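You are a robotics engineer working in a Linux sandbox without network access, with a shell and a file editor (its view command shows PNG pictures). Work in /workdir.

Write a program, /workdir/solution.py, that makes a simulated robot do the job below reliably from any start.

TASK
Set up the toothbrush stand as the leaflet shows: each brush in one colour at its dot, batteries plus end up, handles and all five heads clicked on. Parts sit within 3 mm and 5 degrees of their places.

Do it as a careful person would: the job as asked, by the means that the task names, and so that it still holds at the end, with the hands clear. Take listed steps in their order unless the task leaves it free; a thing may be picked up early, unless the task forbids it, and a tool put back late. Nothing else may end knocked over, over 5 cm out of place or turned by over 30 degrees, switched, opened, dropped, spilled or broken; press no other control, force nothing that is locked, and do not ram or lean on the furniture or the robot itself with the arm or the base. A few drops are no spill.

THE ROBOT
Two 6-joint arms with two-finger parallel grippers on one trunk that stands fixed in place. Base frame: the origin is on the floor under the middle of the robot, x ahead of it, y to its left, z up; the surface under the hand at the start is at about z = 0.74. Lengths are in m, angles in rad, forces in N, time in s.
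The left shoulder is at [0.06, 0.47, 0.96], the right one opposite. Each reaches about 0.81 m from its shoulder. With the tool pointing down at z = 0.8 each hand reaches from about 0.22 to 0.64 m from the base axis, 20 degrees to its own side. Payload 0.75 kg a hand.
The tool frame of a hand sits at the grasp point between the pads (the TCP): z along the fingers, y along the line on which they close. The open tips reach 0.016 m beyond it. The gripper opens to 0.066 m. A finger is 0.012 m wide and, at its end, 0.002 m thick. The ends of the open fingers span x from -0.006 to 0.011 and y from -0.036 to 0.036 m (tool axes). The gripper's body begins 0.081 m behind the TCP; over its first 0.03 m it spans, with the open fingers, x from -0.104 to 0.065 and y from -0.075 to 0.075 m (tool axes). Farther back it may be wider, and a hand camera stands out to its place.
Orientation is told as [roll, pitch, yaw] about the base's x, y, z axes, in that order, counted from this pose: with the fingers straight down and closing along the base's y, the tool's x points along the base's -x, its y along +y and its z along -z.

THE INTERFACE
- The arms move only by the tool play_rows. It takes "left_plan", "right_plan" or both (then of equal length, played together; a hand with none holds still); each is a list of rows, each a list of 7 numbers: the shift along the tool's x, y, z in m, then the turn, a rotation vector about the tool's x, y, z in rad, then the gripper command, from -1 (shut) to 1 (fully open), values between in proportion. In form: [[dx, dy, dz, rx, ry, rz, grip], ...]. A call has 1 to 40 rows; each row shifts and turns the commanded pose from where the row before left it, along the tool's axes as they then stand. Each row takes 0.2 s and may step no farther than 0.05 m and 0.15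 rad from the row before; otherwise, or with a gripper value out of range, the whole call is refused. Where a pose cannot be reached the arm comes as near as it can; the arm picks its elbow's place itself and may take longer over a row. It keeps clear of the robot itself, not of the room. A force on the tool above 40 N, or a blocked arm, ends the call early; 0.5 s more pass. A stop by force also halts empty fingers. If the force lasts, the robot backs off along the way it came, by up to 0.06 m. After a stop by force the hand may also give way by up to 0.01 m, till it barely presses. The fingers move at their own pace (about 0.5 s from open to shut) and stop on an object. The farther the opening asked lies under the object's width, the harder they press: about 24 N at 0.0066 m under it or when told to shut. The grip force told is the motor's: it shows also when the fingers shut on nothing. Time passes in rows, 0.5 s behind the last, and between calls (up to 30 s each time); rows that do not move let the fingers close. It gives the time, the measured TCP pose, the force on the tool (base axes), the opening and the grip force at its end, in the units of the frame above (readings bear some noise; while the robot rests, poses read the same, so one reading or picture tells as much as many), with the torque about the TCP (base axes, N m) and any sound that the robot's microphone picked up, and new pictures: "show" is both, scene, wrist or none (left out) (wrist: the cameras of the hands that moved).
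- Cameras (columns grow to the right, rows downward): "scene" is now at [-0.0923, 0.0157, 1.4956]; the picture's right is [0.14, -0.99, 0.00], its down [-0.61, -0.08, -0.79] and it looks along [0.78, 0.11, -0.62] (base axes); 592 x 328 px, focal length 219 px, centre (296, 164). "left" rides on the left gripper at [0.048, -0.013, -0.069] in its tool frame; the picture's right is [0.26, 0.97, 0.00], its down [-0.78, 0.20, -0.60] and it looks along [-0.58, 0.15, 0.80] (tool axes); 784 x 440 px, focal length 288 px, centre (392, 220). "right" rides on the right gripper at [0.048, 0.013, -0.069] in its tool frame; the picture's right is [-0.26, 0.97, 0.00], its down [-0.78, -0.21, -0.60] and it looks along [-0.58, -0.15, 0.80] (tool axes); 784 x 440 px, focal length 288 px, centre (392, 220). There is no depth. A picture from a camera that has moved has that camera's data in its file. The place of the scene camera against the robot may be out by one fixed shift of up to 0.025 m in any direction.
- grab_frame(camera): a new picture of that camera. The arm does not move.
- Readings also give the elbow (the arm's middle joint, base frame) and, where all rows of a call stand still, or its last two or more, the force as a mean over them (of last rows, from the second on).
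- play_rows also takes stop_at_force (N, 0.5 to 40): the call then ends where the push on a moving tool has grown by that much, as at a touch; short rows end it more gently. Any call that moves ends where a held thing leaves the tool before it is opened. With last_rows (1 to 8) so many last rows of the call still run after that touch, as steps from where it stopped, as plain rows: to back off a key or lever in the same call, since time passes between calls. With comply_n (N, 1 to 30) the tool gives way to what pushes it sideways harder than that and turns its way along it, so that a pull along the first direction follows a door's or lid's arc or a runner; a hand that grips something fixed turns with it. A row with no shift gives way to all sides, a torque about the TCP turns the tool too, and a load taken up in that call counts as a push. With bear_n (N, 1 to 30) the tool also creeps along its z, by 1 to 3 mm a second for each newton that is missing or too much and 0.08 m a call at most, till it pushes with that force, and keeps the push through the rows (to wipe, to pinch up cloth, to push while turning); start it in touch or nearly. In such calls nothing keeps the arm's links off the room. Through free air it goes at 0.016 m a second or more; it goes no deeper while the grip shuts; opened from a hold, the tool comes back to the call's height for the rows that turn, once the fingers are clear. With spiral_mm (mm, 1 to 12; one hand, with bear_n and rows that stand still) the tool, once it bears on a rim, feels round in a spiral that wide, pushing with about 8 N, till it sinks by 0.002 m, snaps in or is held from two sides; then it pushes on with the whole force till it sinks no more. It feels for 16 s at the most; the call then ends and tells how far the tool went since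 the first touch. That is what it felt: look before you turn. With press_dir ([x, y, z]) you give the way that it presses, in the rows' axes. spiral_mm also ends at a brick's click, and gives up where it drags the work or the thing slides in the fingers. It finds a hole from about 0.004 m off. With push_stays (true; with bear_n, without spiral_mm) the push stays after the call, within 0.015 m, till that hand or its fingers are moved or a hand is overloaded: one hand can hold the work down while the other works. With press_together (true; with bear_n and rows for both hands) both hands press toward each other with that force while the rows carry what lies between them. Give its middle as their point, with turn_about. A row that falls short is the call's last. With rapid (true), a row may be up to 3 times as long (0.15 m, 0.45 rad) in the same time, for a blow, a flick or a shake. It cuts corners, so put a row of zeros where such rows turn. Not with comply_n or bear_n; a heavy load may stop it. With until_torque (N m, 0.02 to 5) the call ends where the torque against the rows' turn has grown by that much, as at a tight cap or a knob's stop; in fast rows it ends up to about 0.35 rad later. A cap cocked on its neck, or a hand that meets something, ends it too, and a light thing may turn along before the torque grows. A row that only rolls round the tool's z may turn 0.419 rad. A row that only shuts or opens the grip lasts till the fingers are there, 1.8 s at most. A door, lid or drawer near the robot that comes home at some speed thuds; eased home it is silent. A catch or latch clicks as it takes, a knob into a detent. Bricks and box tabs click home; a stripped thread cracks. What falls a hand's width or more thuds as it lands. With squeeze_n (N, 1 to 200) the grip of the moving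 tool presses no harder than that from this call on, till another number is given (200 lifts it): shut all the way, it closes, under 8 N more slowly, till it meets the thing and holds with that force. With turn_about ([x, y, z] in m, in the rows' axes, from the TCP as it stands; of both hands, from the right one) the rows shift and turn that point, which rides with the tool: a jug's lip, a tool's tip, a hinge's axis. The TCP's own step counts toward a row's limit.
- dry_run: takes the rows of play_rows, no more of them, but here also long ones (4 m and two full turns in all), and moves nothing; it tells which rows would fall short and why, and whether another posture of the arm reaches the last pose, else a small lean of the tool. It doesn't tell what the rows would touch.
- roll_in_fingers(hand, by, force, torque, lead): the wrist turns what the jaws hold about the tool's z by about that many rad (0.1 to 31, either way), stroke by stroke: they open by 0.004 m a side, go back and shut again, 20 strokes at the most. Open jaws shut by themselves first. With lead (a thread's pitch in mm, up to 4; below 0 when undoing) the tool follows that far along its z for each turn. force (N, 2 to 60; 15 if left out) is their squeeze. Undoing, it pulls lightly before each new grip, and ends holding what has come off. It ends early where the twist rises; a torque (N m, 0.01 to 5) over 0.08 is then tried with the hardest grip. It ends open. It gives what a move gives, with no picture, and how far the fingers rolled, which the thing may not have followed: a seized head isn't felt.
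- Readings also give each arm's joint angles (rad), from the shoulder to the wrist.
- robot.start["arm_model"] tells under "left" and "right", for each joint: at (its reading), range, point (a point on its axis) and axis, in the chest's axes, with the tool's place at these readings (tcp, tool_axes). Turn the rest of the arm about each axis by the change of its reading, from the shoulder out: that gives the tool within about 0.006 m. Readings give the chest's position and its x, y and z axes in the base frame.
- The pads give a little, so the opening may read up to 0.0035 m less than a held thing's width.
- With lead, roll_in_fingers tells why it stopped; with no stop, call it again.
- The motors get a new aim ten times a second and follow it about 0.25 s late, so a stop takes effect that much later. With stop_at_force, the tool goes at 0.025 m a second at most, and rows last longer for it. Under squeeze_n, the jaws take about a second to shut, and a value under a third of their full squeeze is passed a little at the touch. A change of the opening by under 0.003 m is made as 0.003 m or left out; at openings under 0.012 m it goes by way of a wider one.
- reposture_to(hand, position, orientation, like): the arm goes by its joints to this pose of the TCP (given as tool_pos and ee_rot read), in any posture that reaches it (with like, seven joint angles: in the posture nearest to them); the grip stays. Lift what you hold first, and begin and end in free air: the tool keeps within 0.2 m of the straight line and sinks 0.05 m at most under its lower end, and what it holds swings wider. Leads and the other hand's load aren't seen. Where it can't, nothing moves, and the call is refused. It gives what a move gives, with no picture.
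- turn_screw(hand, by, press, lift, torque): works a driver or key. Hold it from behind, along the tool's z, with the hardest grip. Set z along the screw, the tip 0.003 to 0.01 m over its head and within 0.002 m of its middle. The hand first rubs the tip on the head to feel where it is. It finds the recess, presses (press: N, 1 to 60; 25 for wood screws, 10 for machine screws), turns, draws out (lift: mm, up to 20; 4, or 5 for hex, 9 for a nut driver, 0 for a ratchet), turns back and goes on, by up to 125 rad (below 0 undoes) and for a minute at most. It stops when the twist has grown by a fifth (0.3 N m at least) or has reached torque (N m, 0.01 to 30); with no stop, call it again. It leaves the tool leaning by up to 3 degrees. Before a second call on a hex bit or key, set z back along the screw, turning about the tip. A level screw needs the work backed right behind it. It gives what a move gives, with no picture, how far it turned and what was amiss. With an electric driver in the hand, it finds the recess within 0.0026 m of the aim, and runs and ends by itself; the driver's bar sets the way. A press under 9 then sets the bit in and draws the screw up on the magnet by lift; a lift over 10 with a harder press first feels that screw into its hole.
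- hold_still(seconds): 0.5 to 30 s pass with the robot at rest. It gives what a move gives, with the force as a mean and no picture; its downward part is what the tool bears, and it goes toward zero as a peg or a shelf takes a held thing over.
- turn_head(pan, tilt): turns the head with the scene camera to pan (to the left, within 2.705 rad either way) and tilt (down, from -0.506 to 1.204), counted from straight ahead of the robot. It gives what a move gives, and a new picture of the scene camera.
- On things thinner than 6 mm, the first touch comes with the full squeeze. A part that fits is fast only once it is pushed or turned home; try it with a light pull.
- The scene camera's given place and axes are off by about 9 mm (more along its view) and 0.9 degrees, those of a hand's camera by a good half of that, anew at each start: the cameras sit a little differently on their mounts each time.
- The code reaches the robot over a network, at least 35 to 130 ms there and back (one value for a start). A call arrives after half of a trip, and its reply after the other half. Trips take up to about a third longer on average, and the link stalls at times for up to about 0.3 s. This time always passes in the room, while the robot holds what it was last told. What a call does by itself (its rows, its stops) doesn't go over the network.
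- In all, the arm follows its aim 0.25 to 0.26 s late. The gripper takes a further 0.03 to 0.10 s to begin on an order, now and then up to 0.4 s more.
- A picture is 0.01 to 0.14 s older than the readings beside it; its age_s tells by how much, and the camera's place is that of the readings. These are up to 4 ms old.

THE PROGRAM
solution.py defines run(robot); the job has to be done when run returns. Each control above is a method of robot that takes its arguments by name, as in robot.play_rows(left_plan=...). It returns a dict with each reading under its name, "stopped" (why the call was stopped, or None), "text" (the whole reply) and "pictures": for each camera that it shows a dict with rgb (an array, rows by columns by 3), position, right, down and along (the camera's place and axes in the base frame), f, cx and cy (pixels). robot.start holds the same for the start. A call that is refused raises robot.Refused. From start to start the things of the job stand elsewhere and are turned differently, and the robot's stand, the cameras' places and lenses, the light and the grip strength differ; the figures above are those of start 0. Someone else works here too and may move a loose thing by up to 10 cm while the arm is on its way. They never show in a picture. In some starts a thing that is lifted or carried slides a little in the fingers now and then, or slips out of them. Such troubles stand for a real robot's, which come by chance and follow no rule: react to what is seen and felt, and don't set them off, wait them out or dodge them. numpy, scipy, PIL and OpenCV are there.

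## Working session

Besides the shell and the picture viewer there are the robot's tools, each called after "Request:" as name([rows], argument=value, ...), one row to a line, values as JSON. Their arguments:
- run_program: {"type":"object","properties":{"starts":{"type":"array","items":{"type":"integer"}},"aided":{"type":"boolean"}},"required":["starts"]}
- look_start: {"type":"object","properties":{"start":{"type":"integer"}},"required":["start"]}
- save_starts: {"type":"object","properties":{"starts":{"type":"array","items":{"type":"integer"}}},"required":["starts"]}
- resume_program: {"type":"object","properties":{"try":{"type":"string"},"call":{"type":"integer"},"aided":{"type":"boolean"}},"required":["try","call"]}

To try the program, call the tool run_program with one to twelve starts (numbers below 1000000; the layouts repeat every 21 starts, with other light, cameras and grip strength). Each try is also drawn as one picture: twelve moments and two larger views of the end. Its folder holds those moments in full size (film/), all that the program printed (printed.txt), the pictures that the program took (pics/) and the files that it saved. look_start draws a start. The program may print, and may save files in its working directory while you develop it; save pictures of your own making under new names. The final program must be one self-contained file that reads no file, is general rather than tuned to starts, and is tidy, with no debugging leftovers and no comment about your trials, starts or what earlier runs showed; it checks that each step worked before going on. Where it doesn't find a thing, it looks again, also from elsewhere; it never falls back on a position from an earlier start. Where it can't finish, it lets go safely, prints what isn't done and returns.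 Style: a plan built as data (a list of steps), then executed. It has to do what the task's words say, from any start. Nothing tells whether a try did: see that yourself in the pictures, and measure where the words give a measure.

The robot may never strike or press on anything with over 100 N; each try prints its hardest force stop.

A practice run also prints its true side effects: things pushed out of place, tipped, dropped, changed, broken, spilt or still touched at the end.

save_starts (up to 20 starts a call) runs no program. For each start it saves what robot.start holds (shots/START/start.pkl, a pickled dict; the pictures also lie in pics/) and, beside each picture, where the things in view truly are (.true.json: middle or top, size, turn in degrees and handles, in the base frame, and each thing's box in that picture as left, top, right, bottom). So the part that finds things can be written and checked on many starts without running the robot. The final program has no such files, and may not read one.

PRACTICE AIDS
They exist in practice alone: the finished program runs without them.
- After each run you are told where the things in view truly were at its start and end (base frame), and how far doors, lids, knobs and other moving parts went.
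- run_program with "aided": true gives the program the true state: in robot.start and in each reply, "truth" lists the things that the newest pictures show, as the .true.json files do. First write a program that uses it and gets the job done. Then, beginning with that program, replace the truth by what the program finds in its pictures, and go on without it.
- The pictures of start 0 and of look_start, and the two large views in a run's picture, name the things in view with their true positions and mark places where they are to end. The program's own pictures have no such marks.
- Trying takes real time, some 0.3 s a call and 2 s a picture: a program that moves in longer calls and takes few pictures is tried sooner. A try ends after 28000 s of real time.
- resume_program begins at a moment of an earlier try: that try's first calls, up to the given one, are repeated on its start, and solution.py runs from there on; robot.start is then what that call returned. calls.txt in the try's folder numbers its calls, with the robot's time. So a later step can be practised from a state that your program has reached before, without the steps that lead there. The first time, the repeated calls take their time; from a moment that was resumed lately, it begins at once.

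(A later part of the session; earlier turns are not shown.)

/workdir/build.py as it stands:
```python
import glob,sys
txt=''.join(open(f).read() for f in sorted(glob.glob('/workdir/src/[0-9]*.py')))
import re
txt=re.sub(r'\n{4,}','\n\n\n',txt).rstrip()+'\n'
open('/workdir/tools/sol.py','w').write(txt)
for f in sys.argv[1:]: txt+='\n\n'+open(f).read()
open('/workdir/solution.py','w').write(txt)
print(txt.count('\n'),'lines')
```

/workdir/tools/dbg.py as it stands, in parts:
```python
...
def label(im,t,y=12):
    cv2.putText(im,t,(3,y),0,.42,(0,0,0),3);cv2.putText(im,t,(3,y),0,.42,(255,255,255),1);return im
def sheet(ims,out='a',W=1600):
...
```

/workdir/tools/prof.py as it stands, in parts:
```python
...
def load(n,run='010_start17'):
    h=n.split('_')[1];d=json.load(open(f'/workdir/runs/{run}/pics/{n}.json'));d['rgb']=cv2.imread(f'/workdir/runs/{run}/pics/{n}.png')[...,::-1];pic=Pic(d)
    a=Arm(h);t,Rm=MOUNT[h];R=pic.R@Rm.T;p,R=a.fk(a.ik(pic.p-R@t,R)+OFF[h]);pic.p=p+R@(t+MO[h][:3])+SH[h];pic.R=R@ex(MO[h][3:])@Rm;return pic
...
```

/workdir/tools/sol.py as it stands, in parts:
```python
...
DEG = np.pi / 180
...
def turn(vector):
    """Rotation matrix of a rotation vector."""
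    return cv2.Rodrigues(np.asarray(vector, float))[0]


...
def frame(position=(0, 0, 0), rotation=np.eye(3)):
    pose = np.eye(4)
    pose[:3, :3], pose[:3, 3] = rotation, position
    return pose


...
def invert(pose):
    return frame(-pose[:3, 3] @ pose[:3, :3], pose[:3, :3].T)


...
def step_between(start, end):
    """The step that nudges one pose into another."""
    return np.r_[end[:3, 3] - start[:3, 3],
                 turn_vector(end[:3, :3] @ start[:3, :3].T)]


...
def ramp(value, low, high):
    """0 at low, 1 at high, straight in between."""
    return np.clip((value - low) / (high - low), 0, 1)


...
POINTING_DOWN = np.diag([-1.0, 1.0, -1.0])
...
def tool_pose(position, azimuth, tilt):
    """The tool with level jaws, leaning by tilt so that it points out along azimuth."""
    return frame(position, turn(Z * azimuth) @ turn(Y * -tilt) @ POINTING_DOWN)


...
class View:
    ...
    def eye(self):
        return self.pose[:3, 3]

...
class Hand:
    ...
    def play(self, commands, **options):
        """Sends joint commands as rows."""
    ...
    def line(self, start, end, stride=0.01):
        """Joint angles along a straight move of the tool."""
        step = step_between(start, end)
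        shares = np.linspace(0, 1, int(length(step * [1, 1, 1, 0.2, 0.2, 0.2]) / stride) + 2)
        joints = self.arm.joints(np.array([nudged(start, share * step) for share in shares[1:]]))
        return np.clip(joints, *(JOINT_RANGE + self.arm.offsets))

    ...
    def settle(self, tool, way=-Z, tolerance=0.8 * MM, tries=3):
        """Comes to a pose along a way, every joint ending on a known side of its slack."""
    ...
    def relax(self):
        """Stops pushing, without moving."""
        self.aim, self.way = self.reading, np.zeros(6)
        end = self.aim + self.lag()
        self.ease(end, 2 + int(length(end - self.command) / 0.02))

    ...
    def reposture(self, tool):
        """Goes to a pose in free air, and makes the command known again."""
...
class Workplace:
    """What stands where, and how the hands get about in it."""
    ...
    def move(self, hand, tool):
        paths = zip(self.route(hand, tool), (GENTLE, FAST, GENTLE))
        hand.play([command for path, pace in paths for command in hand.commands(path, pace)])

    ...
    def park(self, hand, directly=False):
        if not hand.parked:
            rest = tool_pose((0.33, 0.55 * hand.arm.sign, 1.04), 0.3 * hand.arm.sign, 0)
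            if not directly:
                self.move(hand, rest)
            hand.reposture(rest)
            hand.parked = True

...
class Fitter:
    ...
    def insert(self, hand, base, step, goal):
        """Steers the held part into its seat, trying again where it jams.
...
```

Request:
run_program(starts=[35])

```text
start 35: the program ran to its end; ended at 268 s after 301 calls; force stops 0; side effects: none; picture: runs/023_start35/film.png
truly, at the start (base frame, m): toothbrush stand middle [0.534, 0.036, 0.759], turned -93.0 degrees; blue battery case middle [0.443, 0.222, 0.762], turned -152.0 degrees; battery middle [0.624, 0.221, 0.765], turned -109.0 degrees; blue marker ring middle [0.419, -0.42, 0.764], turned 106.0 degrees; pink battery case middle [0.458, 0.463, 0.762], turned -56.0 degrees; battery middle [0.439, 0.125, 0.765], turned 97.0 degrees; pink marker ring middle [0.388, -0.312, 0.764], turned 106.0 degrees; green battery case middle [0.423, 0.313, 0.762], turned -27.0 degrees; battery middle [0.642, 0.179, 0.765], turned -94.0 degrees; green marker ring middle [0.404, -0.366, 0.764], turned 106.0 degrees; dust hood middle [0.497, -0.202, 0.782], turned 100.0 degrees; rinsing cup middle [0.724, -0.466, 0.781], turned 79.0 degrees; toothpaste tube middle [0.344, 0.027, 0.801], turned -8.0 degrees; blue brush handle middle [0.599, 0.288, 0.8], turned -88.0 degrees; pink brush handle middle [0.595, 0.399, 0.8], turned -88.0 degrees; green brush handle middle [0.597, 0.343, 0.8], turned -88.0 degrees
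truly, at the end (base frame, m): toothbrush stand middle [0.534, 0.036, 0.759], turned -93.0 degrees; blue battery case middle [0.443, 0.222, 0.762], turned -152.0 degrees; battery middle [0.624, 0.221, 0.765], turned -109.0 degrees; blue marker ring middle [0.419, -0.42, 0.764], turned 106.0 degrees; pink battery case middle [0.458, 0.463, 0.762], turned -56.0 degrees; battery middle [0.439, 0.125, 0.765], turned 97.0 degrees; pink marker ring middle [0.388, -0.312, 0.764], turned 106.0 degrees; green battery case middle [0.423, 0.313, 0.762], turned -27.0 degrees; battery middle [0.642, 0.179, 0.765], turned -94.0 degrees; green marker ring middle [0.404, -0.366, 0.764], turned 106.0 degrees; dust hood middle [0.497, -0.202, 0.782], turned 100.0 degrees; rinsing cup middle [0.724, -0.466, 0.781], turned 79.0 degrees; toothpaste tube middle [0.344, 0.027, 0.801], turned -8.0 degrees; blue brush handle middle [0.599, 0.288, 0.8], turned -88.0 degrees; pink brush handle middle [0.595, 0.399, 0.8], turned -88.0 degrees; green brush handle middle [0.597, 0.343, 0.8], turned -88.0 degrees
t: 268.0
left_tool_pos: [0.3532, 0.0011, 0.9559]
left_ee_rot: [0.0, -0.279, -1.02]
left_wrist_force: [1.7, -1.8, 1.5]
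left_mean force: [0.91, -1.79, 1.05]
left_wrist_torque: [0.1, 0.02, -0.03]
left_opening: 0.0659
left_finger_force: 0.0
left_joint angles: [1.011, 0.522, 0.0, 1.192, 0.002, 1.148, -0.009]
left_elbow: [0.1669, 0.3001, 1.1911]
right_tool_pos: [0.3292, -0.5495, 1.0356]
right_ee_rot: [-0.003, 0.012, -0.3]
right_wrist_force: [-0.8, 0.3, 0.0]
right_mean force: [0.6, 0.12, -0.23]
right_wrist_torque: [-0.01, -0.02, -0.03]
right_opening: 0.0659
right_finger_force: 0.0
right_joint angles: [-0.286, -0.246, 0.0, 1.916, -0.003, 1.484, 0.014]
right_elbow: [0.0448, -0.4659, 1.265]
left joints allow a turn about the tool's z of: [2.967, -2.967]
chest position: [0.0001, -0.0, 0.9598]
chest axes: [[1.0, 0.0, 0.0], [0.0, 1.0, 0.0], [0.0, 0.0, 1.0]]
head pan, tilt: [0.187, 1.04]
```

```bash
cd /workdir/tools; cat > a2.py <<'E'
from dbg import *
D=pickle.load(open(glob.glob('/workdir/runs/023_start35/ramp.pkl')[0],'rb'));ims=[]
C=[(0,0,255),(0,160,0),(255,0,0),(0,180,200),(200,0,200),(120,120,120)]
for j,L in D.items():
    im=np.full((330,780,3),255,'u1');X_=np.linspace(10,770,len(L));y=lambda v:280-v*4200
    for v in np.arange(-.01,.07,.01):cv2.line(im,(0,int(y(v))),(780,int(y(v))),(230,230,230))
    cv2.polylines(im,[np.c_[X_,y(L[:,j]-L[0,j])].astype('i4')],0,(0,0,0),1,cv2.LINE_AA)
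    for k in range(6):cv2.polylines(im,[np.c_[X_,y(L[:,6+k]-L[0,6+k])].astype('i4')],0,C[k],1+(k==j),cv2.LINE_AA)
    ims.append(label(im,f'joint {j} (0 red 1 green 2 blue 3 yellow 4 magenta 5 grey), grid 10 mrad'))
sheet(ims)
E
python a2.py
```

```text
(no output)
```

View /workdir/view/a.png

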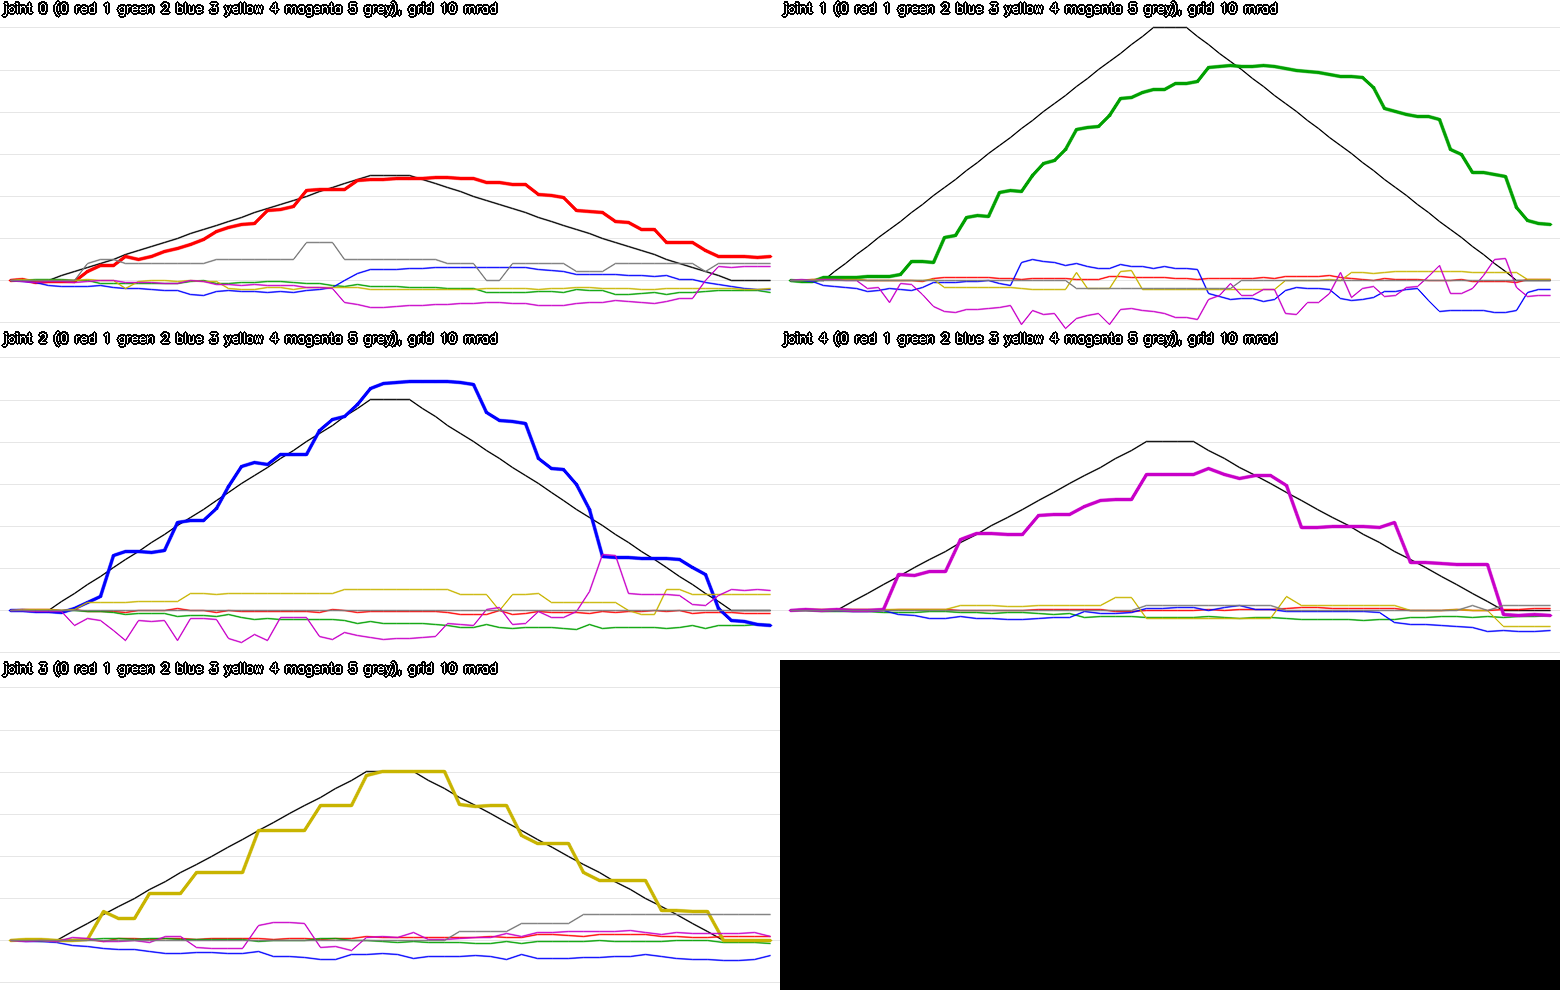

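```bash
cd /workdir; cat > tools/x6.py <<'E'
def run(robot):
    import pickle
    w=Workplace(robot)
    for h in w.hands:w.park(h,True)
    h=w.hands[0];out={}
    T=tool_pose((.35,0,.95),-58*DEG,16*DEG);w.move(h,T);h.settle(T,tries=3,tolerance=0)
    def rep(c):
        tool=h.arm.tool(c);h.command=c;like=np.insert(c*h.arm.sense,2,0)
        a=Rotation.from_matrix(tool[:3,:3]@POINTING_DOWN).as_euler("xyz")
        h.reply=robot.reposture_to(hand=h.side,position=tool[:3,3].tolist(),orientation=a.tolist(),like=like.tolist())
    E=np.eye(6)
    for name,fn in (('dither',lambda c:h.play([c-E[1]*.012,c])),('repost',rep)):
      for j,st,n in ((0,.001,18),(1,.002,22),(2,.002,16),(4,.002,12)):
        h.relax();L=[];c=h.command.copy()
        if name=='dither':c[1]+=.006
        for s in [0]*3+[1]*n+[0]*2+[-1]*n+[0]*2:
            c=c+np.eye(6)[j]*st*s;fn(c);L.append(np.r_[c,h.reading,h.reply['t']])
        out[name,j]=np.array(L)
    pickle.dump(out,open('ramp.pkl','wb'));print(h.reply['text'])
E
python build.py tools/x6.py; cd tools;  cat > t21.py <<'E'
from dbg import *
import sys
D=pickle.load(open(glob.glob(f'/workdir/runs/{sys.argv[1]}*/ramp.pkl')[0],'rb'));ims=[]
C=[(0,0,255),(0,160,0),(255,0,0),(0,180,200),(200,0,200),(120,120,120)]
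for (n,j),L in D.items():
    im=np.full((240,600,3),255,'u1');X_=np.linspace(10,590,len(L));y=lambda v:190-v*4000
    for v in np.arange(-.01,.07,.01):cv2.line(im,(0,int(y(v))),(780,int(y(v))),(230,230,230))
    cv2.polylines(im,[np.c_[X_,y(L[:,j]-L[0,j])].astype('i4')],0,(0,0,0),1,cv2.LINE_AA)
    for k in range(6):cv2.polylines(im,[np.c_[X_,y(L[:,6+k]-L[0,6+k])].astype('i4')],0,C[k],1+(k==j),cv2.LINE_AA)
    ims.append(label(im,f'{n} joint {j} dt {np.diff(L[:,12]).mean():.1f} '+str(((L[:,6:12]-L[:,:6]).mean(0)*1e3).round())))
sheet(ims,W=1200)
E
```

```text
2463 lines
```

Request:
run_program(starts=[35], aided=true)

```text
start 35: the program ran to its end; ended at 340 s after 342 calls; force stops 0; side effects: none; picture: runs/024_start35/film.png
truly, at the start (base frame, m): toothbrush stand middle [0.534, 0.036, 0.759], turned -93.0 degrees; blue battery case middle [0.443, 0.222, 0.762], turned -152.0 degrees; battery middle [0.624, 0.221, 0.765], turned -109.0 degrees; blue marker ring middle [0.419, -0.42, 0.764], turned 106.0 degrees; pink battery case middle [0.458, 0.463, 0.762], turned -56.0 degrees; battery middle [0.439, 0.125, 0.765], turned 97.0 degrees; pink marker ring middle [0.388, -0.312, 0.764], turned 106.0 degrees; green battery case middle [0.423, 0.313, 0.762], turned -27.0 degrees; battery middle [0.642, 0.179, 0.765], turned -94.0 degrees; green marker ring middle [0.404, -0.366, 0.764], turned 106.0 degrees; dust hood middle [0.497, -0.202, 0.782], turned 100.0 degrees; rinsing cup middle [0.724, -0.466, 0.781], turned 79.0 degrees; toothpaste tube middle [0.344, 0.027, 0.801], turned -8.0 degrees; blue brush handle middle [0.599, 0.288, 0.8], turned -88.0 degrees; pink brush handle middle [0.595, 0.399, 0.8], turned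 -88.0 degrees; green brush handle middle [0.597, 0.343, 0.8], turned -88.0 degrees
truly, at the end (base frame, m): toothbrush stand middle [0.534, 0.036, 0.759], turned -93.0 degrees; blue battery case middle [0.443, 0.222, 0.762], turned -152.0 degrees; battery middle [0.624, 0.221, 0.765], turned -109.0 degrees; blue marker ring middle [0.419, -0.42, 0.764], turned 106.0 degrees; pink battery case middle [0.458, 0.463, 0.762], turned -56.0 degrees; battery middle [0.439, 0.125, 0.765], turned 97.0 degrees; pink marker ring middle [0.388, -0.312, 0.764], turned 106.0 degrees; green battery case middle [0.423, 0.313, 0.762], turned -27.0 degrees; battery middle [0.642, 0.179, 0.765], turned -94.0 degrees; green marker ring middle [0.404, -0.366, 0.764], turned 106.0 degrees; dust hood middle [0.497, -0.202, 0.782], turned 100.0 degrees; rinsing cup middle [0.724, -0.466, 0.781], turned 79.0 degrees; toothpaste tube middle [0.344, 0.027, 0.801], turned -8.0 degrees; blue brush handle middle [0.599, 0.288, 0.8], turned -88.0 degrees; pink brush handle middle [0.595, 0.399, 0.8], turned -88.0 degrees; green brush handle middle [0.597, 0.343, 0.8], turned -88.0 degrees
t: 339.4
left_tool_pos: [0.3567, -0.003, 0.9646]
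left_ee_rot: [0.005, -0.232, -0.983]
left_wrist_force: [-0.7, 1.2, 1.1]
left_wrist_torque: [0.08, -0.01, 0.01]
left_opening: 0.0659
left_finger_force: 0.0
left_joint angles: [1.016, 0.576, 0.0, 1.063, -0.014, 1.272, 0.035]
left_elbow: [0.1719, 0.2891, 1.1789]
right_tool_pos: [0.329, -0.5495, 1.0358]
right_ee_rot: [-0.002, 0.016, -0.297]
right_wrist_force: [0.7, 0.7, -0.6]
right_wrist_torque: [0.02, -0.01, 0.03]
right_opening: 0.0659
right_finger_force: 0.0
right_joint angles: [-0.286, -0.244, 0.0, 1.915, -0.002, 1.487, 0.009]
right_elbow: [0.0458, -0.4659, 1.2661]
chest position: [0.0001, -0.0, 0.9598]
chest axes: [[1.0, 0.0, 0.0], [0.0, 1.0, 0.0], [0.0, 0.0, 1.0]]
head pan, tilt: [0.187, 1.04]
```

```bash
cd /workdir/tools; python t21.py 024
```

```text
(no output)
```

View /workdir/view/a.png

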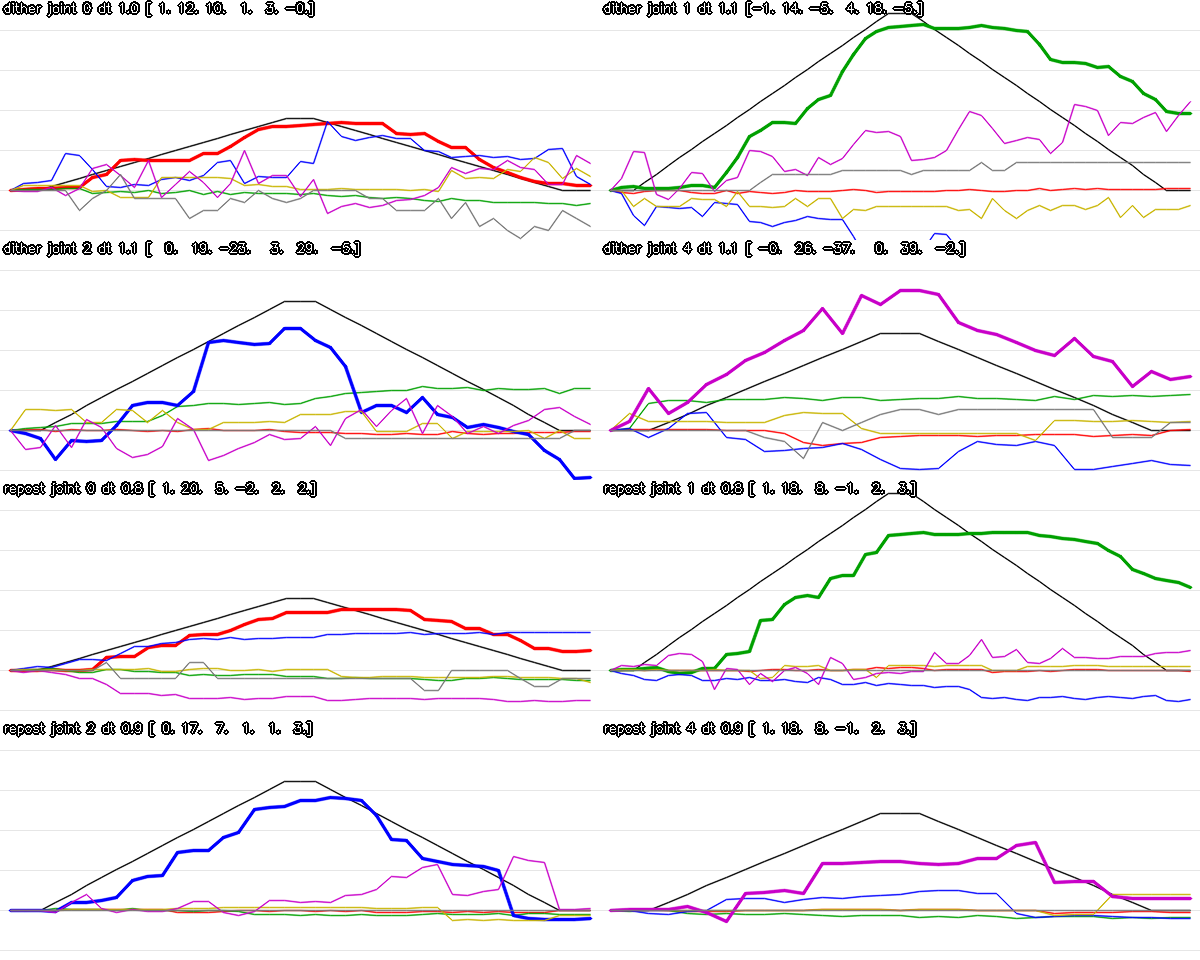

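```bash
cd /workdir; cat > tools/x6.py <<'E'
def run(robot):
    import pickle
    np.set_printoptions(precision=2,suppress=True,linewidth=190)
    w=Workplace(robot)
    for h in w.hands:w.park(h,True)
    h=w.hands[0];out={}
    T=tool_pose((.35,0,.95),-58*DEG,0*DEG);w.move(h,T)
    def go(rows,**k):h.reply=robot.play_rows(left_plan=[[*r,1] for r in rows],**k)
    up=np.array([0,0,-1,0,0,0.]);dg=np.array([.5,.5,-.7,0,0,0.]);z=[np.zeros(6)]
    arc=np.array([0,0,-.03,0,.06,0])
    for name,rows,k in (('up20 1row',[up*.02,*z,-up*.02,*z],{}),('up20 7rows',[up*.02,*z,*[-up*.02/7]*7,*z],{}),('up20 20rows',[up*.02,*z,*[-up*.001]*20,*z],{}),
        ('diag 1row',[dg*.03,*z,-dg*.03,*z],{}),('diag 1row long wait',[dg*.03,*z*4,-dg*.03,*z*8],{}),('diag 10rows',[dg*.03,*z,*[-dg*.003]*10,*z],{}),('diag 30rows',[dg*.03,*z,*[-dg*.001]*30,*z],{}),
        ('diag stop',[dg*.03,*z,*[-dg*.003]*10,*z],dict(stop_at_force=35)),('arc',[arc,*z,np.r_[invert(frame(arc[:3],turn(arc[3:])))[:3,3],-arc[3:]],*z],{})):
        h.reposture(T);L=[];Q=[]
        for n in range(12):
            go([r.tolist() for r in rows],**k);L.append(step_between(T,h.tool));Q.append(h.reading)
        L=np.array(L)[1:];L=np.c_[L[:,:3]@T[:3,:3],L[:,3:]@T[:3,:3]]*1e3
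        print(name,'sd',L.std(0),'diff sd',np.diff(L,axis=0).std(0)/1.41,'joints',np.std(Q[1:],0)*1e3);print('   x',L[:,0],'\n   y',L[:,1])
E
python build.py tools/x6.py
```

```text
2462 lines
```

Request:
run_program(starts=[35], aided=true)

```text
start 35: the program ran to its end; ended at 383 s after 120 calls; force stops 0; side effects: none; picture: runs/025_start35/film.png
truly, at the start (base frame, m): toothbrush stand middle [0.534, 0.036, 0.759], turned -93.0 degrees; blue battery case middle [0.443, 0.222, 0.762], turned -152.0 degrees; battery middle [0.624, 0.221, 0.765], turned -109.0 degrees; blue marker ring middle [0.419, -0.42, 0.764], turned 106.0 degrees; pink battery case middle [0.458, 0.463, 0.762], turned -56.0 degrees; battery middle [0.439, 0.125, 0.765], turned 97.0 degrees; pink marker ring middle [0.388, -0.312, 0.764], turned 106.0 degrees; green battery case middle [0.423, 0.313, 0.762], turned -27.0 degrees; battery middle [0.642, 0.179, 0.765], turned -94.0 degrees; green marker ring middle [0.404, -0.366, 0.764], turned 106.0 degrees; dust hood middle [0.497, -0.202, 0.782], turned 100.0 degrees; rinsing cup middle [0.724, -0.466, 0.781], turned 79.0 degrees; toothpaste tube middle [0.344, 0.027, 0.801], turned -8.0 degrees; blue brush handle middle [0.599, 0.288, 0.8], turned -88.0 degrees; pink brush handle middle [0.595, 0.399, 0.8], turned -88.0 degrees; green brush handle middle [0.597, 0.343, 0.8], turned -88.0 degrees
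truly, at the end (base frame, m): toothbrush stand middle [0.534, 0.036, 0.759], turned -93.0 degrees; blue battery case middle [0.443, 0.222, 0.762], turned -152.0 degrees; battery middle [0.624, 0.221, 0.765], turned -109.0 degrees; blue marker ring middle [0.419, -0.42, 0.764], turned 106.0 degrees; pink battery case middle [0.458, 0.463, 0.762], turned -56.0 degrees; battery middle [0.439, 0.125, 0.765], turned 97.0 degrees; pink marker ring middle [0.388, -0.312, 0.764], turned 106.0 degrees; green battery case middle [0.423, 0.313, 0.762], turned -27.0 degrees; battery middle [0.642, 0.179, 0.765], turned -94.0 degrees; green marker ring middle [0.404, -0.366, 0.764], turned 106.0 degrees; dust hood middle [0.497, -0.202, 0.782], turned 100.0 degrees; rinsing cup middle [0.724, -0.466, 0.781], turned 79.0 degrees; toothpaste tube middle [0.344, 0.027, 0.801], turned -8.0 degrees; blue brush handle middle [0.599, 0.288, 0.8], turned -88.0 degrees; pink brush handle middle [0.595, 0.399, 0.8], turned -88.0 degrees; green brush handle middle [0.597, 0.343, 0.8], turned -88.0 degrees
up20 1row sd [0.93 0.2  2.83 0.57 4.95 0.56] diff sd [0.91 0.13 2.88 0.38 5.3  0.37] joints [0.31 1.46 9.92 0.56 5.   0.39]
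   x [0.07 1.88 0.83 1.13 2.97 1.36 2.63 2.42 2.55 0.5  0.82] 
   y [-1.25 -1.3  -1.13 -1.06 -0.98 -1.04 -1.19 -0.85 -0.88 -0.99 -0.55]
up20 7rows sd [0.64 0.21 2.25 0.07 4.02 0.4 ] diff sd [0.73 0.1  2.66 0.06 4.33 0.31] joints [0.38 1.02 6.8  0.08 4.4  0.39]
   x [2.12 0.9  1.69 0.14 1.86 1.1  1.38 0.36 0.31 1.39 0.67] 
   y [-0.56 -0.5  -0.24 -0.03 -0.14 -0.25 -0.32 -0.01  0.07  0.04  0.06]
up20 20rows sd [0.47 0.08 1.86 0.05 2.72 0.13] diff sd [0.48 0.1  2.12 0.06 3.01 0.16] joints [0.13 0.92 5.87 0.05 3.45 0.  ]
   x [0.87 0.22 1.95 1.64 1.56 1.06 1.06 1.73 1.2  0.87 1.14] 
   y [0.31 0.02 0.28 0.2  0.15 0.19 0.19 0.25 0.16 0.31 0.24]
diag 1row sd [1.27 0.78 0.94 0.17 2.07 0.69] diff sd [1.02 0.99 0.89 0.17 2.34 0.71] joints [ 1.44  7.01 13.47  0.16  6.26  1.4 ]
   x [3.74 5.01 5.04 3.9  3.51 4.95 2.63 4.1  1.36 2.14 1.7 ] 
   y [ 1.75 -1.23  1.38 -0.39  0.42  0.38 -0.24 -0.15 -0.1   0.16  0.12]
diag 1row long wait sd [1.43 1.02 0.66 0.21 2.25 0.49] diff sd [0.85 1.13 0.72 0.25 1.87 0.56] joints [ 1.84  6.87 13.85  0.21  5.64  1.83]
   x [0.23 2.07 1.41 2.59 0.3  1.16 2.2  3.37 4.45 3.63 4.39] 
   y [-0.56 -0.48 -1.12  0.2   0.66  1.55 -0.51  2.34 -0.52 -0.33  1.09]
diag 10rows sd [0.86 0.55 0.78 0.23 2.06 0.48] diff sd [0.85 0.63 0.89 0.25 2.38 0.44] joints [1.   3.6  6.82 0.23 2.72 1.07]
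   x [1.63 3.47 3.52 1.55 3.49 4.04 4.21 2.95 3.12 2.75 4.04] 
   y [1.73 1.81 1.73 1.67 1.59 3.35 1.57 1.13 2.18 1.83 2.41]
diag 30rows sd [0.43 0.43 0.69 0.14 1.38 0.77] diff sd [0.46 0.46 0.83 0.13 1.57 0.63] joints [0.79 1.85 4.26 0.14 2.01 0.85]
   x [2.48 2.93 2.98 1.84 2.78 2.58 2.7  2.74 2.37 3.59 3.2 ] 
   y [2.26 2.3  1.27 1.39 1.97 1.73 1.34 1.47 2.43 1.42 2.24]
diag stop sd [0.82 0.72 0.53 0.24 1.66 0.54] diff sd [0.82 0.77 0.41 0.26 2.08 0.54] joints [1.33 3.64 6.15 0.23 1.99 1.59]
   x [3.99 3.25 3.43 3.3  4.53 4.38 2.19 3.24 1.59 3.25 3.07] 
   y [2.49 1.21 1.67 1.71 1.06 1.67 1.02 2.73 3.12 1.21 2.63]
arc sd [0.87 1.1  1.32 1.27 1.02 0.99] diff sd [0.92 0.55 1.38 1.56 1.05 1.17] joints [ 1.95  6.11 12.89  1.27  7.71  1.87]
   x [ 1.58  1.22  2.24  3.58  1.73  1.66 -0.03  2.59  2.11  2.62  2.05] 
   y [ 0.87  0.88 -0.37 -0.83 -0.69 -0.02  1.75  2.09  1.91  2.23  1.63]
```

```bash
cd /workdir; cat runs/025_start35/printed.txt | head -30
```

```text
up20 1row sd [0.93 0.2  2.83 0.57 4.95 0.56] diff sd [0.91 0.13 2.88 0.38 5.3  0.37] joints [0.31 1.46 9.92 0.56 5.   0.39]
   x [0.07 1.88 0.83 1.13 2.97 1.36 2.63 2.42 2.55 0.5  0.82] 
   y [-1.25 -1.3  -1.13 -1.06 -0.98 -1.04 -1.19 -0.85 -0.88 -0.99 -0.55]
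up20 7rows sd [0.64 0.21 2.25 0.07 4.02 0.4 ] diff sd [0.73 0.1  2.66 0.06 4.33 0.31] joints [0.38 1.02 6.8  0.08 4.4  0.39]
   x [2.12 0.9  1.69 0.14 1.86 1.1  1.38 0.36 0.31 1.39 0.67] 
   y [-0.56 -0.5  -0.24 -0.03 -0.14 -0.25 -0.32 -0.01  0.07  0.04  0.06]
up20 20rows sd [0.47 0.08 1.86 0.05 2.72 0.13] diff sd [0.48 0.1  2.12 0.06 3.01 0.16] joints [0.13 0.92 5.87 0.05 3.45 0.  ]
   x [0.87 0.22 1.95 1.64 1.56 1.06 1.06 1.73 1.2  0.87 1.14] 
   y [0.31 0.02 0.28 0.2  0.15 0.19 0.19 0.25 0.16 0.31 0.24]
diag 1row sd [1.27 0.78 0.94 0.17 2.07 0.69] diff sd [1.02 0.99 0.89 0.17 2.34 0.71] joints [ 1.44  7.01 13.47  0.16  6.26  1.4 ]
   x [3.74 5.01 5.04 3.9  3.51 4.95 2.63 4.1  1.36 2.14 1.7 ] 
   y [ 1.75 -1.23  1.38 -0.39  0.42  0.38 -0.24 -0.15 -0.1   0.16  0.12]
diag 1row long wait sd [1.43 1.02 0.66 0.21 2.25 0.49] diff sd [0.85 1.13 0.72 0.25 1.87 0.56] joints [ 1.84  6.87 13.85  0.21  5.64  1.83]
   x [0.23 2.07 1.41 2.59 0.3  1.16 2.2  3.37 4.45 3.63 4.39] 
   y [-0.56 -0.48 -1.12  0.2   0.66  1.55 -0.51  2.34 -0.52 -0.33  1.09]
diag 10rows sd [0.86 0.55 0.78 0.23 2.06 0.48] diff sd [0.85 0.63 0.89 0.25 2.38 0.44] joints [1.   3.6  6.82 0.23 2.72 1.07]
   x [1.63 3.47 3.52 1.55 3.49 4.04 4.21 2.95 3.12 2.75 4.04] 
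   y [1.73 1.81 1.73 1.67 1.59 3.35 1.57 1.13 2.18 1.83 2.41]
diag 30rows sd [0.43 0.43 0.69 0.14 1.38 0.77] diff sd [0.46 0.46 0.83 0.13 1.57 0.63] joints [0.79 1.85 4.26 0.14 2.01 0.85]
   x [2.48 2.93 2.98 1.84 2.78 2.58 2.7  2.74 2.37 3.59 3.2 ] 
   y [2.26 2.3  1.27 1.39 1.97 1.73 1.34 1.47 2.43 1.42 2.24]
diag stop sd [0.82 0.72 0.53 0.24 1.66 0.54] diff sd [0.82 0.77 0.41 0.26 2.08 0.54] joints [1.33 3.64 6.15 0.23 1.99 1.59]
   x [3.99 3.25 3.43 3.3  4.53 4.38 2.19 3.24 1.59 3.25 3.07] 
   y [2.49 1.21 1.67 1.71 1.06 1.67 1.02 2.73 3.12 1.21 2.63]
arc sd [0.87 1.1  1.32 1.27 1.02 0.99] diff sd [0.92 0.55 1.38 1.56 1.05 1.17] joints [ 1.95  6.11 12.89  1.27  7.71  1.87]
   x [ 1.58  1.22  2.24  3.58  1.73  1.66 -0.03  2.59  2.11  2.62  2.05] 
   y [ 0.87  0.88 -0.37 -0.83 -0.69 -0.02  1.75  2.09  1.91  2.23  1.63]
```

```bash
cd /workdir; awk '/STEP head blue/,/STEP head green/' runs/021_start32/printed.txt | grep -v "stand stand\|board" | cut -c1-330 | head -75
```

```text
STEP head blue head [('right', 0.7, 40, 12)] call 671 t1222 cpu175
  [674]pre head m0.77/0.79 n109 [-0.5 -1.5  1.6] [-0.3  0.  -0. ]
  [678]pre head m0.60/0.60 n162 [ 0.  -0.7  0. ] [-0.8 -0.1 -0. ]
 at [ 0.34 -2.28 -1.22]
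  [680]pre head m0.63/0.62 n172 [-0.2 -0.5 -0.2] [-0.7  0.2 -0. ]
 at [ 0.46 -0.24 -1.13]
 grip [ 0.1 -0.1 -0.2 -0.8 -3.1  3.5] 13.4 32.8
 lift [2.5, 0.4, -3.4] [2.75 1.35 4.93]
  [684]held head m0.60/0.60 n63 [ 1.   0.9 -3.7] [ 0.4 -2.4 -0.3]
  [687]held head m0.71/0.71 n59 [-0.3 -0.3  2.4] [-0.6  4.   0.5]
  [687]base blue handle m0.71/0.00 n54 [-0.2 -0.5 -0.1] [ 0.2 -0.5  0. ]
 miss [ -3.89   0.64 -33.69] [ 2.3 -3.9  0.7]
  [691]held head m0.64/0.64 n60 [ 0.2  0.2 -1.7] [ 0.6 -4.  -0.5]
  [691]base blue handle m0.74/0.30 n70 [ 0.1 -0.2  0. ] [ 0.   0.2 -0. ]
 miss [  2.3    1.37 -21.01] [-2.5  4.2  0.1]
  [695]held head m0.67/0.67 n63 [ 0.1  0.1 -0.7] [ 0.   0.2 -0. ]
  [695]base blue handle m0.73/0.35 n62 [-0.5 -0.4 -0.2] [ 0.4 -0.5 -0. ]
 miss [ -1.17  -0.67 -25.05] [ 0.2 -0.8  0. ]
  [698]held head m0.65/0.65 n62 [-0.  -0.1  0.3] [ 0.5  0.6 -0.4]
  [698]base blue handle m0.64/0.54 n80 [ 0.2 -0.1  0. ] [-0.1  0.1  0. ]
 miss [  1.48   1.24 -19.5 ] [ 0.7  0.7 -0.1]
  [701]held head m0.64/0.64 n66 [ 0.1  0.1 -0.2] [-0.3 -0.4  0.2]
  [701]base blue handle m0.74/0.53 n77 [ 0.  -0.2  0. ] [-0.   0.1 -0. ]
 miss [ -0.06   0.07 -23.12] [-0.1  0.  -0. ]
   19:19.7(3) [-0.2 -0.3]   18:19.7(3) [-0.1 -0.1]   0N:19.6(4) [0.1 0.7]    4N:16.3(6) [-1.1  0.7]    4N:11.1(6) [-1.7  0.4] 
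  [707]held head m0.31/0.31 n83 [-0.5 -1.2 -0.5] [ 2.   0.6 -1.6]
  [707]slip head m0.49/0.49 n64 [-2.7 -2.4 10.7] [ 4.4  9.7 -3.4]
  [707]base blue handle m0.20/0.21 n91 [-0.5 -0.8 -0. ] [ 0.5 -0.   0. ]
 miss [-6.78 -5.72 -3.78] [11.4 -3.5 -0.6]

  [709]held head m0.50/0.50 n56 [-0.7 -0.1  0.8] [-0.   1.2  0.2]
  [709]base blue handle m0.21/0.24 n101 [-0.6 -1.  -0.1] [ 0.8 -0.1  0. ]
 miss [-7.53 -6.11 -3.19] [12.6 -4.7 -0.5]
NOT HOME

  [711]held head m0.52/0.52 n65 [ 0.3  0.  -0.4] [ 0.1 -0.3 -0.1]
  [711]base blue handle m0.21/0.26 n96 [-0.9 -1.  -0. ] [0.8 0.  0. ]
 miss [-7.31 -5.95 -3.48] [12.5 -4.3 -0.5]
NOT HOME

  [713]held head m0.51/0.51 n65 [-0.  0. -0.] [-0. -0.  0.]
  [713]base blue handle m0.22/0.26 n95 [-0.7 -1.  -0.1] [ 0.7 -0.1  0. ]
 miss [-7.2  -5.66 -3.5 ] [12.4 -4.4 -0.5]
NOT HOME
AGAIN
  [720]held head m0.49/0.49 n60 [ 0.7 -0.1 -0.1] [ 0.1 -0.8 -0.2]
  [720]base blue handle m0.66/0.41 n76 [ 0.4 -0.3 -0. ] [-0.1  0.2 -0. ]
 miss [ -8.68  -4.39 -16.94] [10.4 -3.2 -0.1]
  [725]held head m0.46/0.46 n66 [-0. -0. -0.] [ 0.1  0.3 -0. ]
  [725]base blue handle m0.79/0.27 n67 [ 0.  -0.1  0.1] [-0.1  0.3  0. ]
 miss [  0.07  -0.97 -21.62] [ 0.3 -0.  -0.2]
   19:17.8(2) [-0.8  0.6]   18:17.4(1) [-0.9  0.5]   0N:15.8(1) [-0.2  0.4]    0N:14.6(2) [-0.2  0.5] 
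  [730]held head m0.49/0.49 n65 [ 0.1  0.  -0.2] [-0.  -0.2 -0. ]
  [730]base blue handle m0.82/0.71 n58 [ 0.  -0.3  0. ] [ 0.1 -0.  -0. ]
 miss [ -0.28  -0.87 -14.72] [-0.   0.1 -0.1]
   4N:0.7(2) [-1.5 -1.5]    4N:-13.4(2) [-1.3 -2.4] 
  [734]held head m0.28/0.28 n49 [-0.2  0.2  0.2] [-0.2 -0.4  0.2]
  [734]slip head m0.56/0.56 n51 [ 1.6 -2.8 -4.6] [ 3.   4.4 -2.5]
  [734]base blue handle m0.58/0.67 n76 [0.9 2.  0.5] [-1.   0.1  0. ]
 miss [ 3.01 14.33 14.64] [ 6.2 -0.9  0.3]
NOT HOME

  [736]held head m0.55/0.55 n52 [ 0.1  0.  -0.1] [-0. -0.  0.]
  [736]base blue handle m0.56/0.65 n77 [0.6 2.  0.4] [-1.1 -0.2  0. ]
 miss [ 2.79 14.42 14.96] [ 6.  -1.1  0.2]
NOT HOME

  [738]held head m0.51/0.51 n50 [-0.  -0.   0.1] [ 0.   0.1 -0. ]
  [738]base blue handle m0.56/0.66 n77 [0.5 2.  0.3] [-0.8  0.2  0. ]
 miss [ 3.36 14.4  14.87] [ 6.3 -0.7  0.2]
NOT HOME
  [741]base head m0.16/0.16 n69 [ 0.3 -0.5 -1.8] [-0.2 -0.2  0. ]
 sits head 0.16 0.16 [ 0.19 -0.36 -1.81]
DOUBT
  [744]base head m0.23/0.24 n94 [-0.1 -0.5  0.6] [ 0.1  0.2 -0. ]
```

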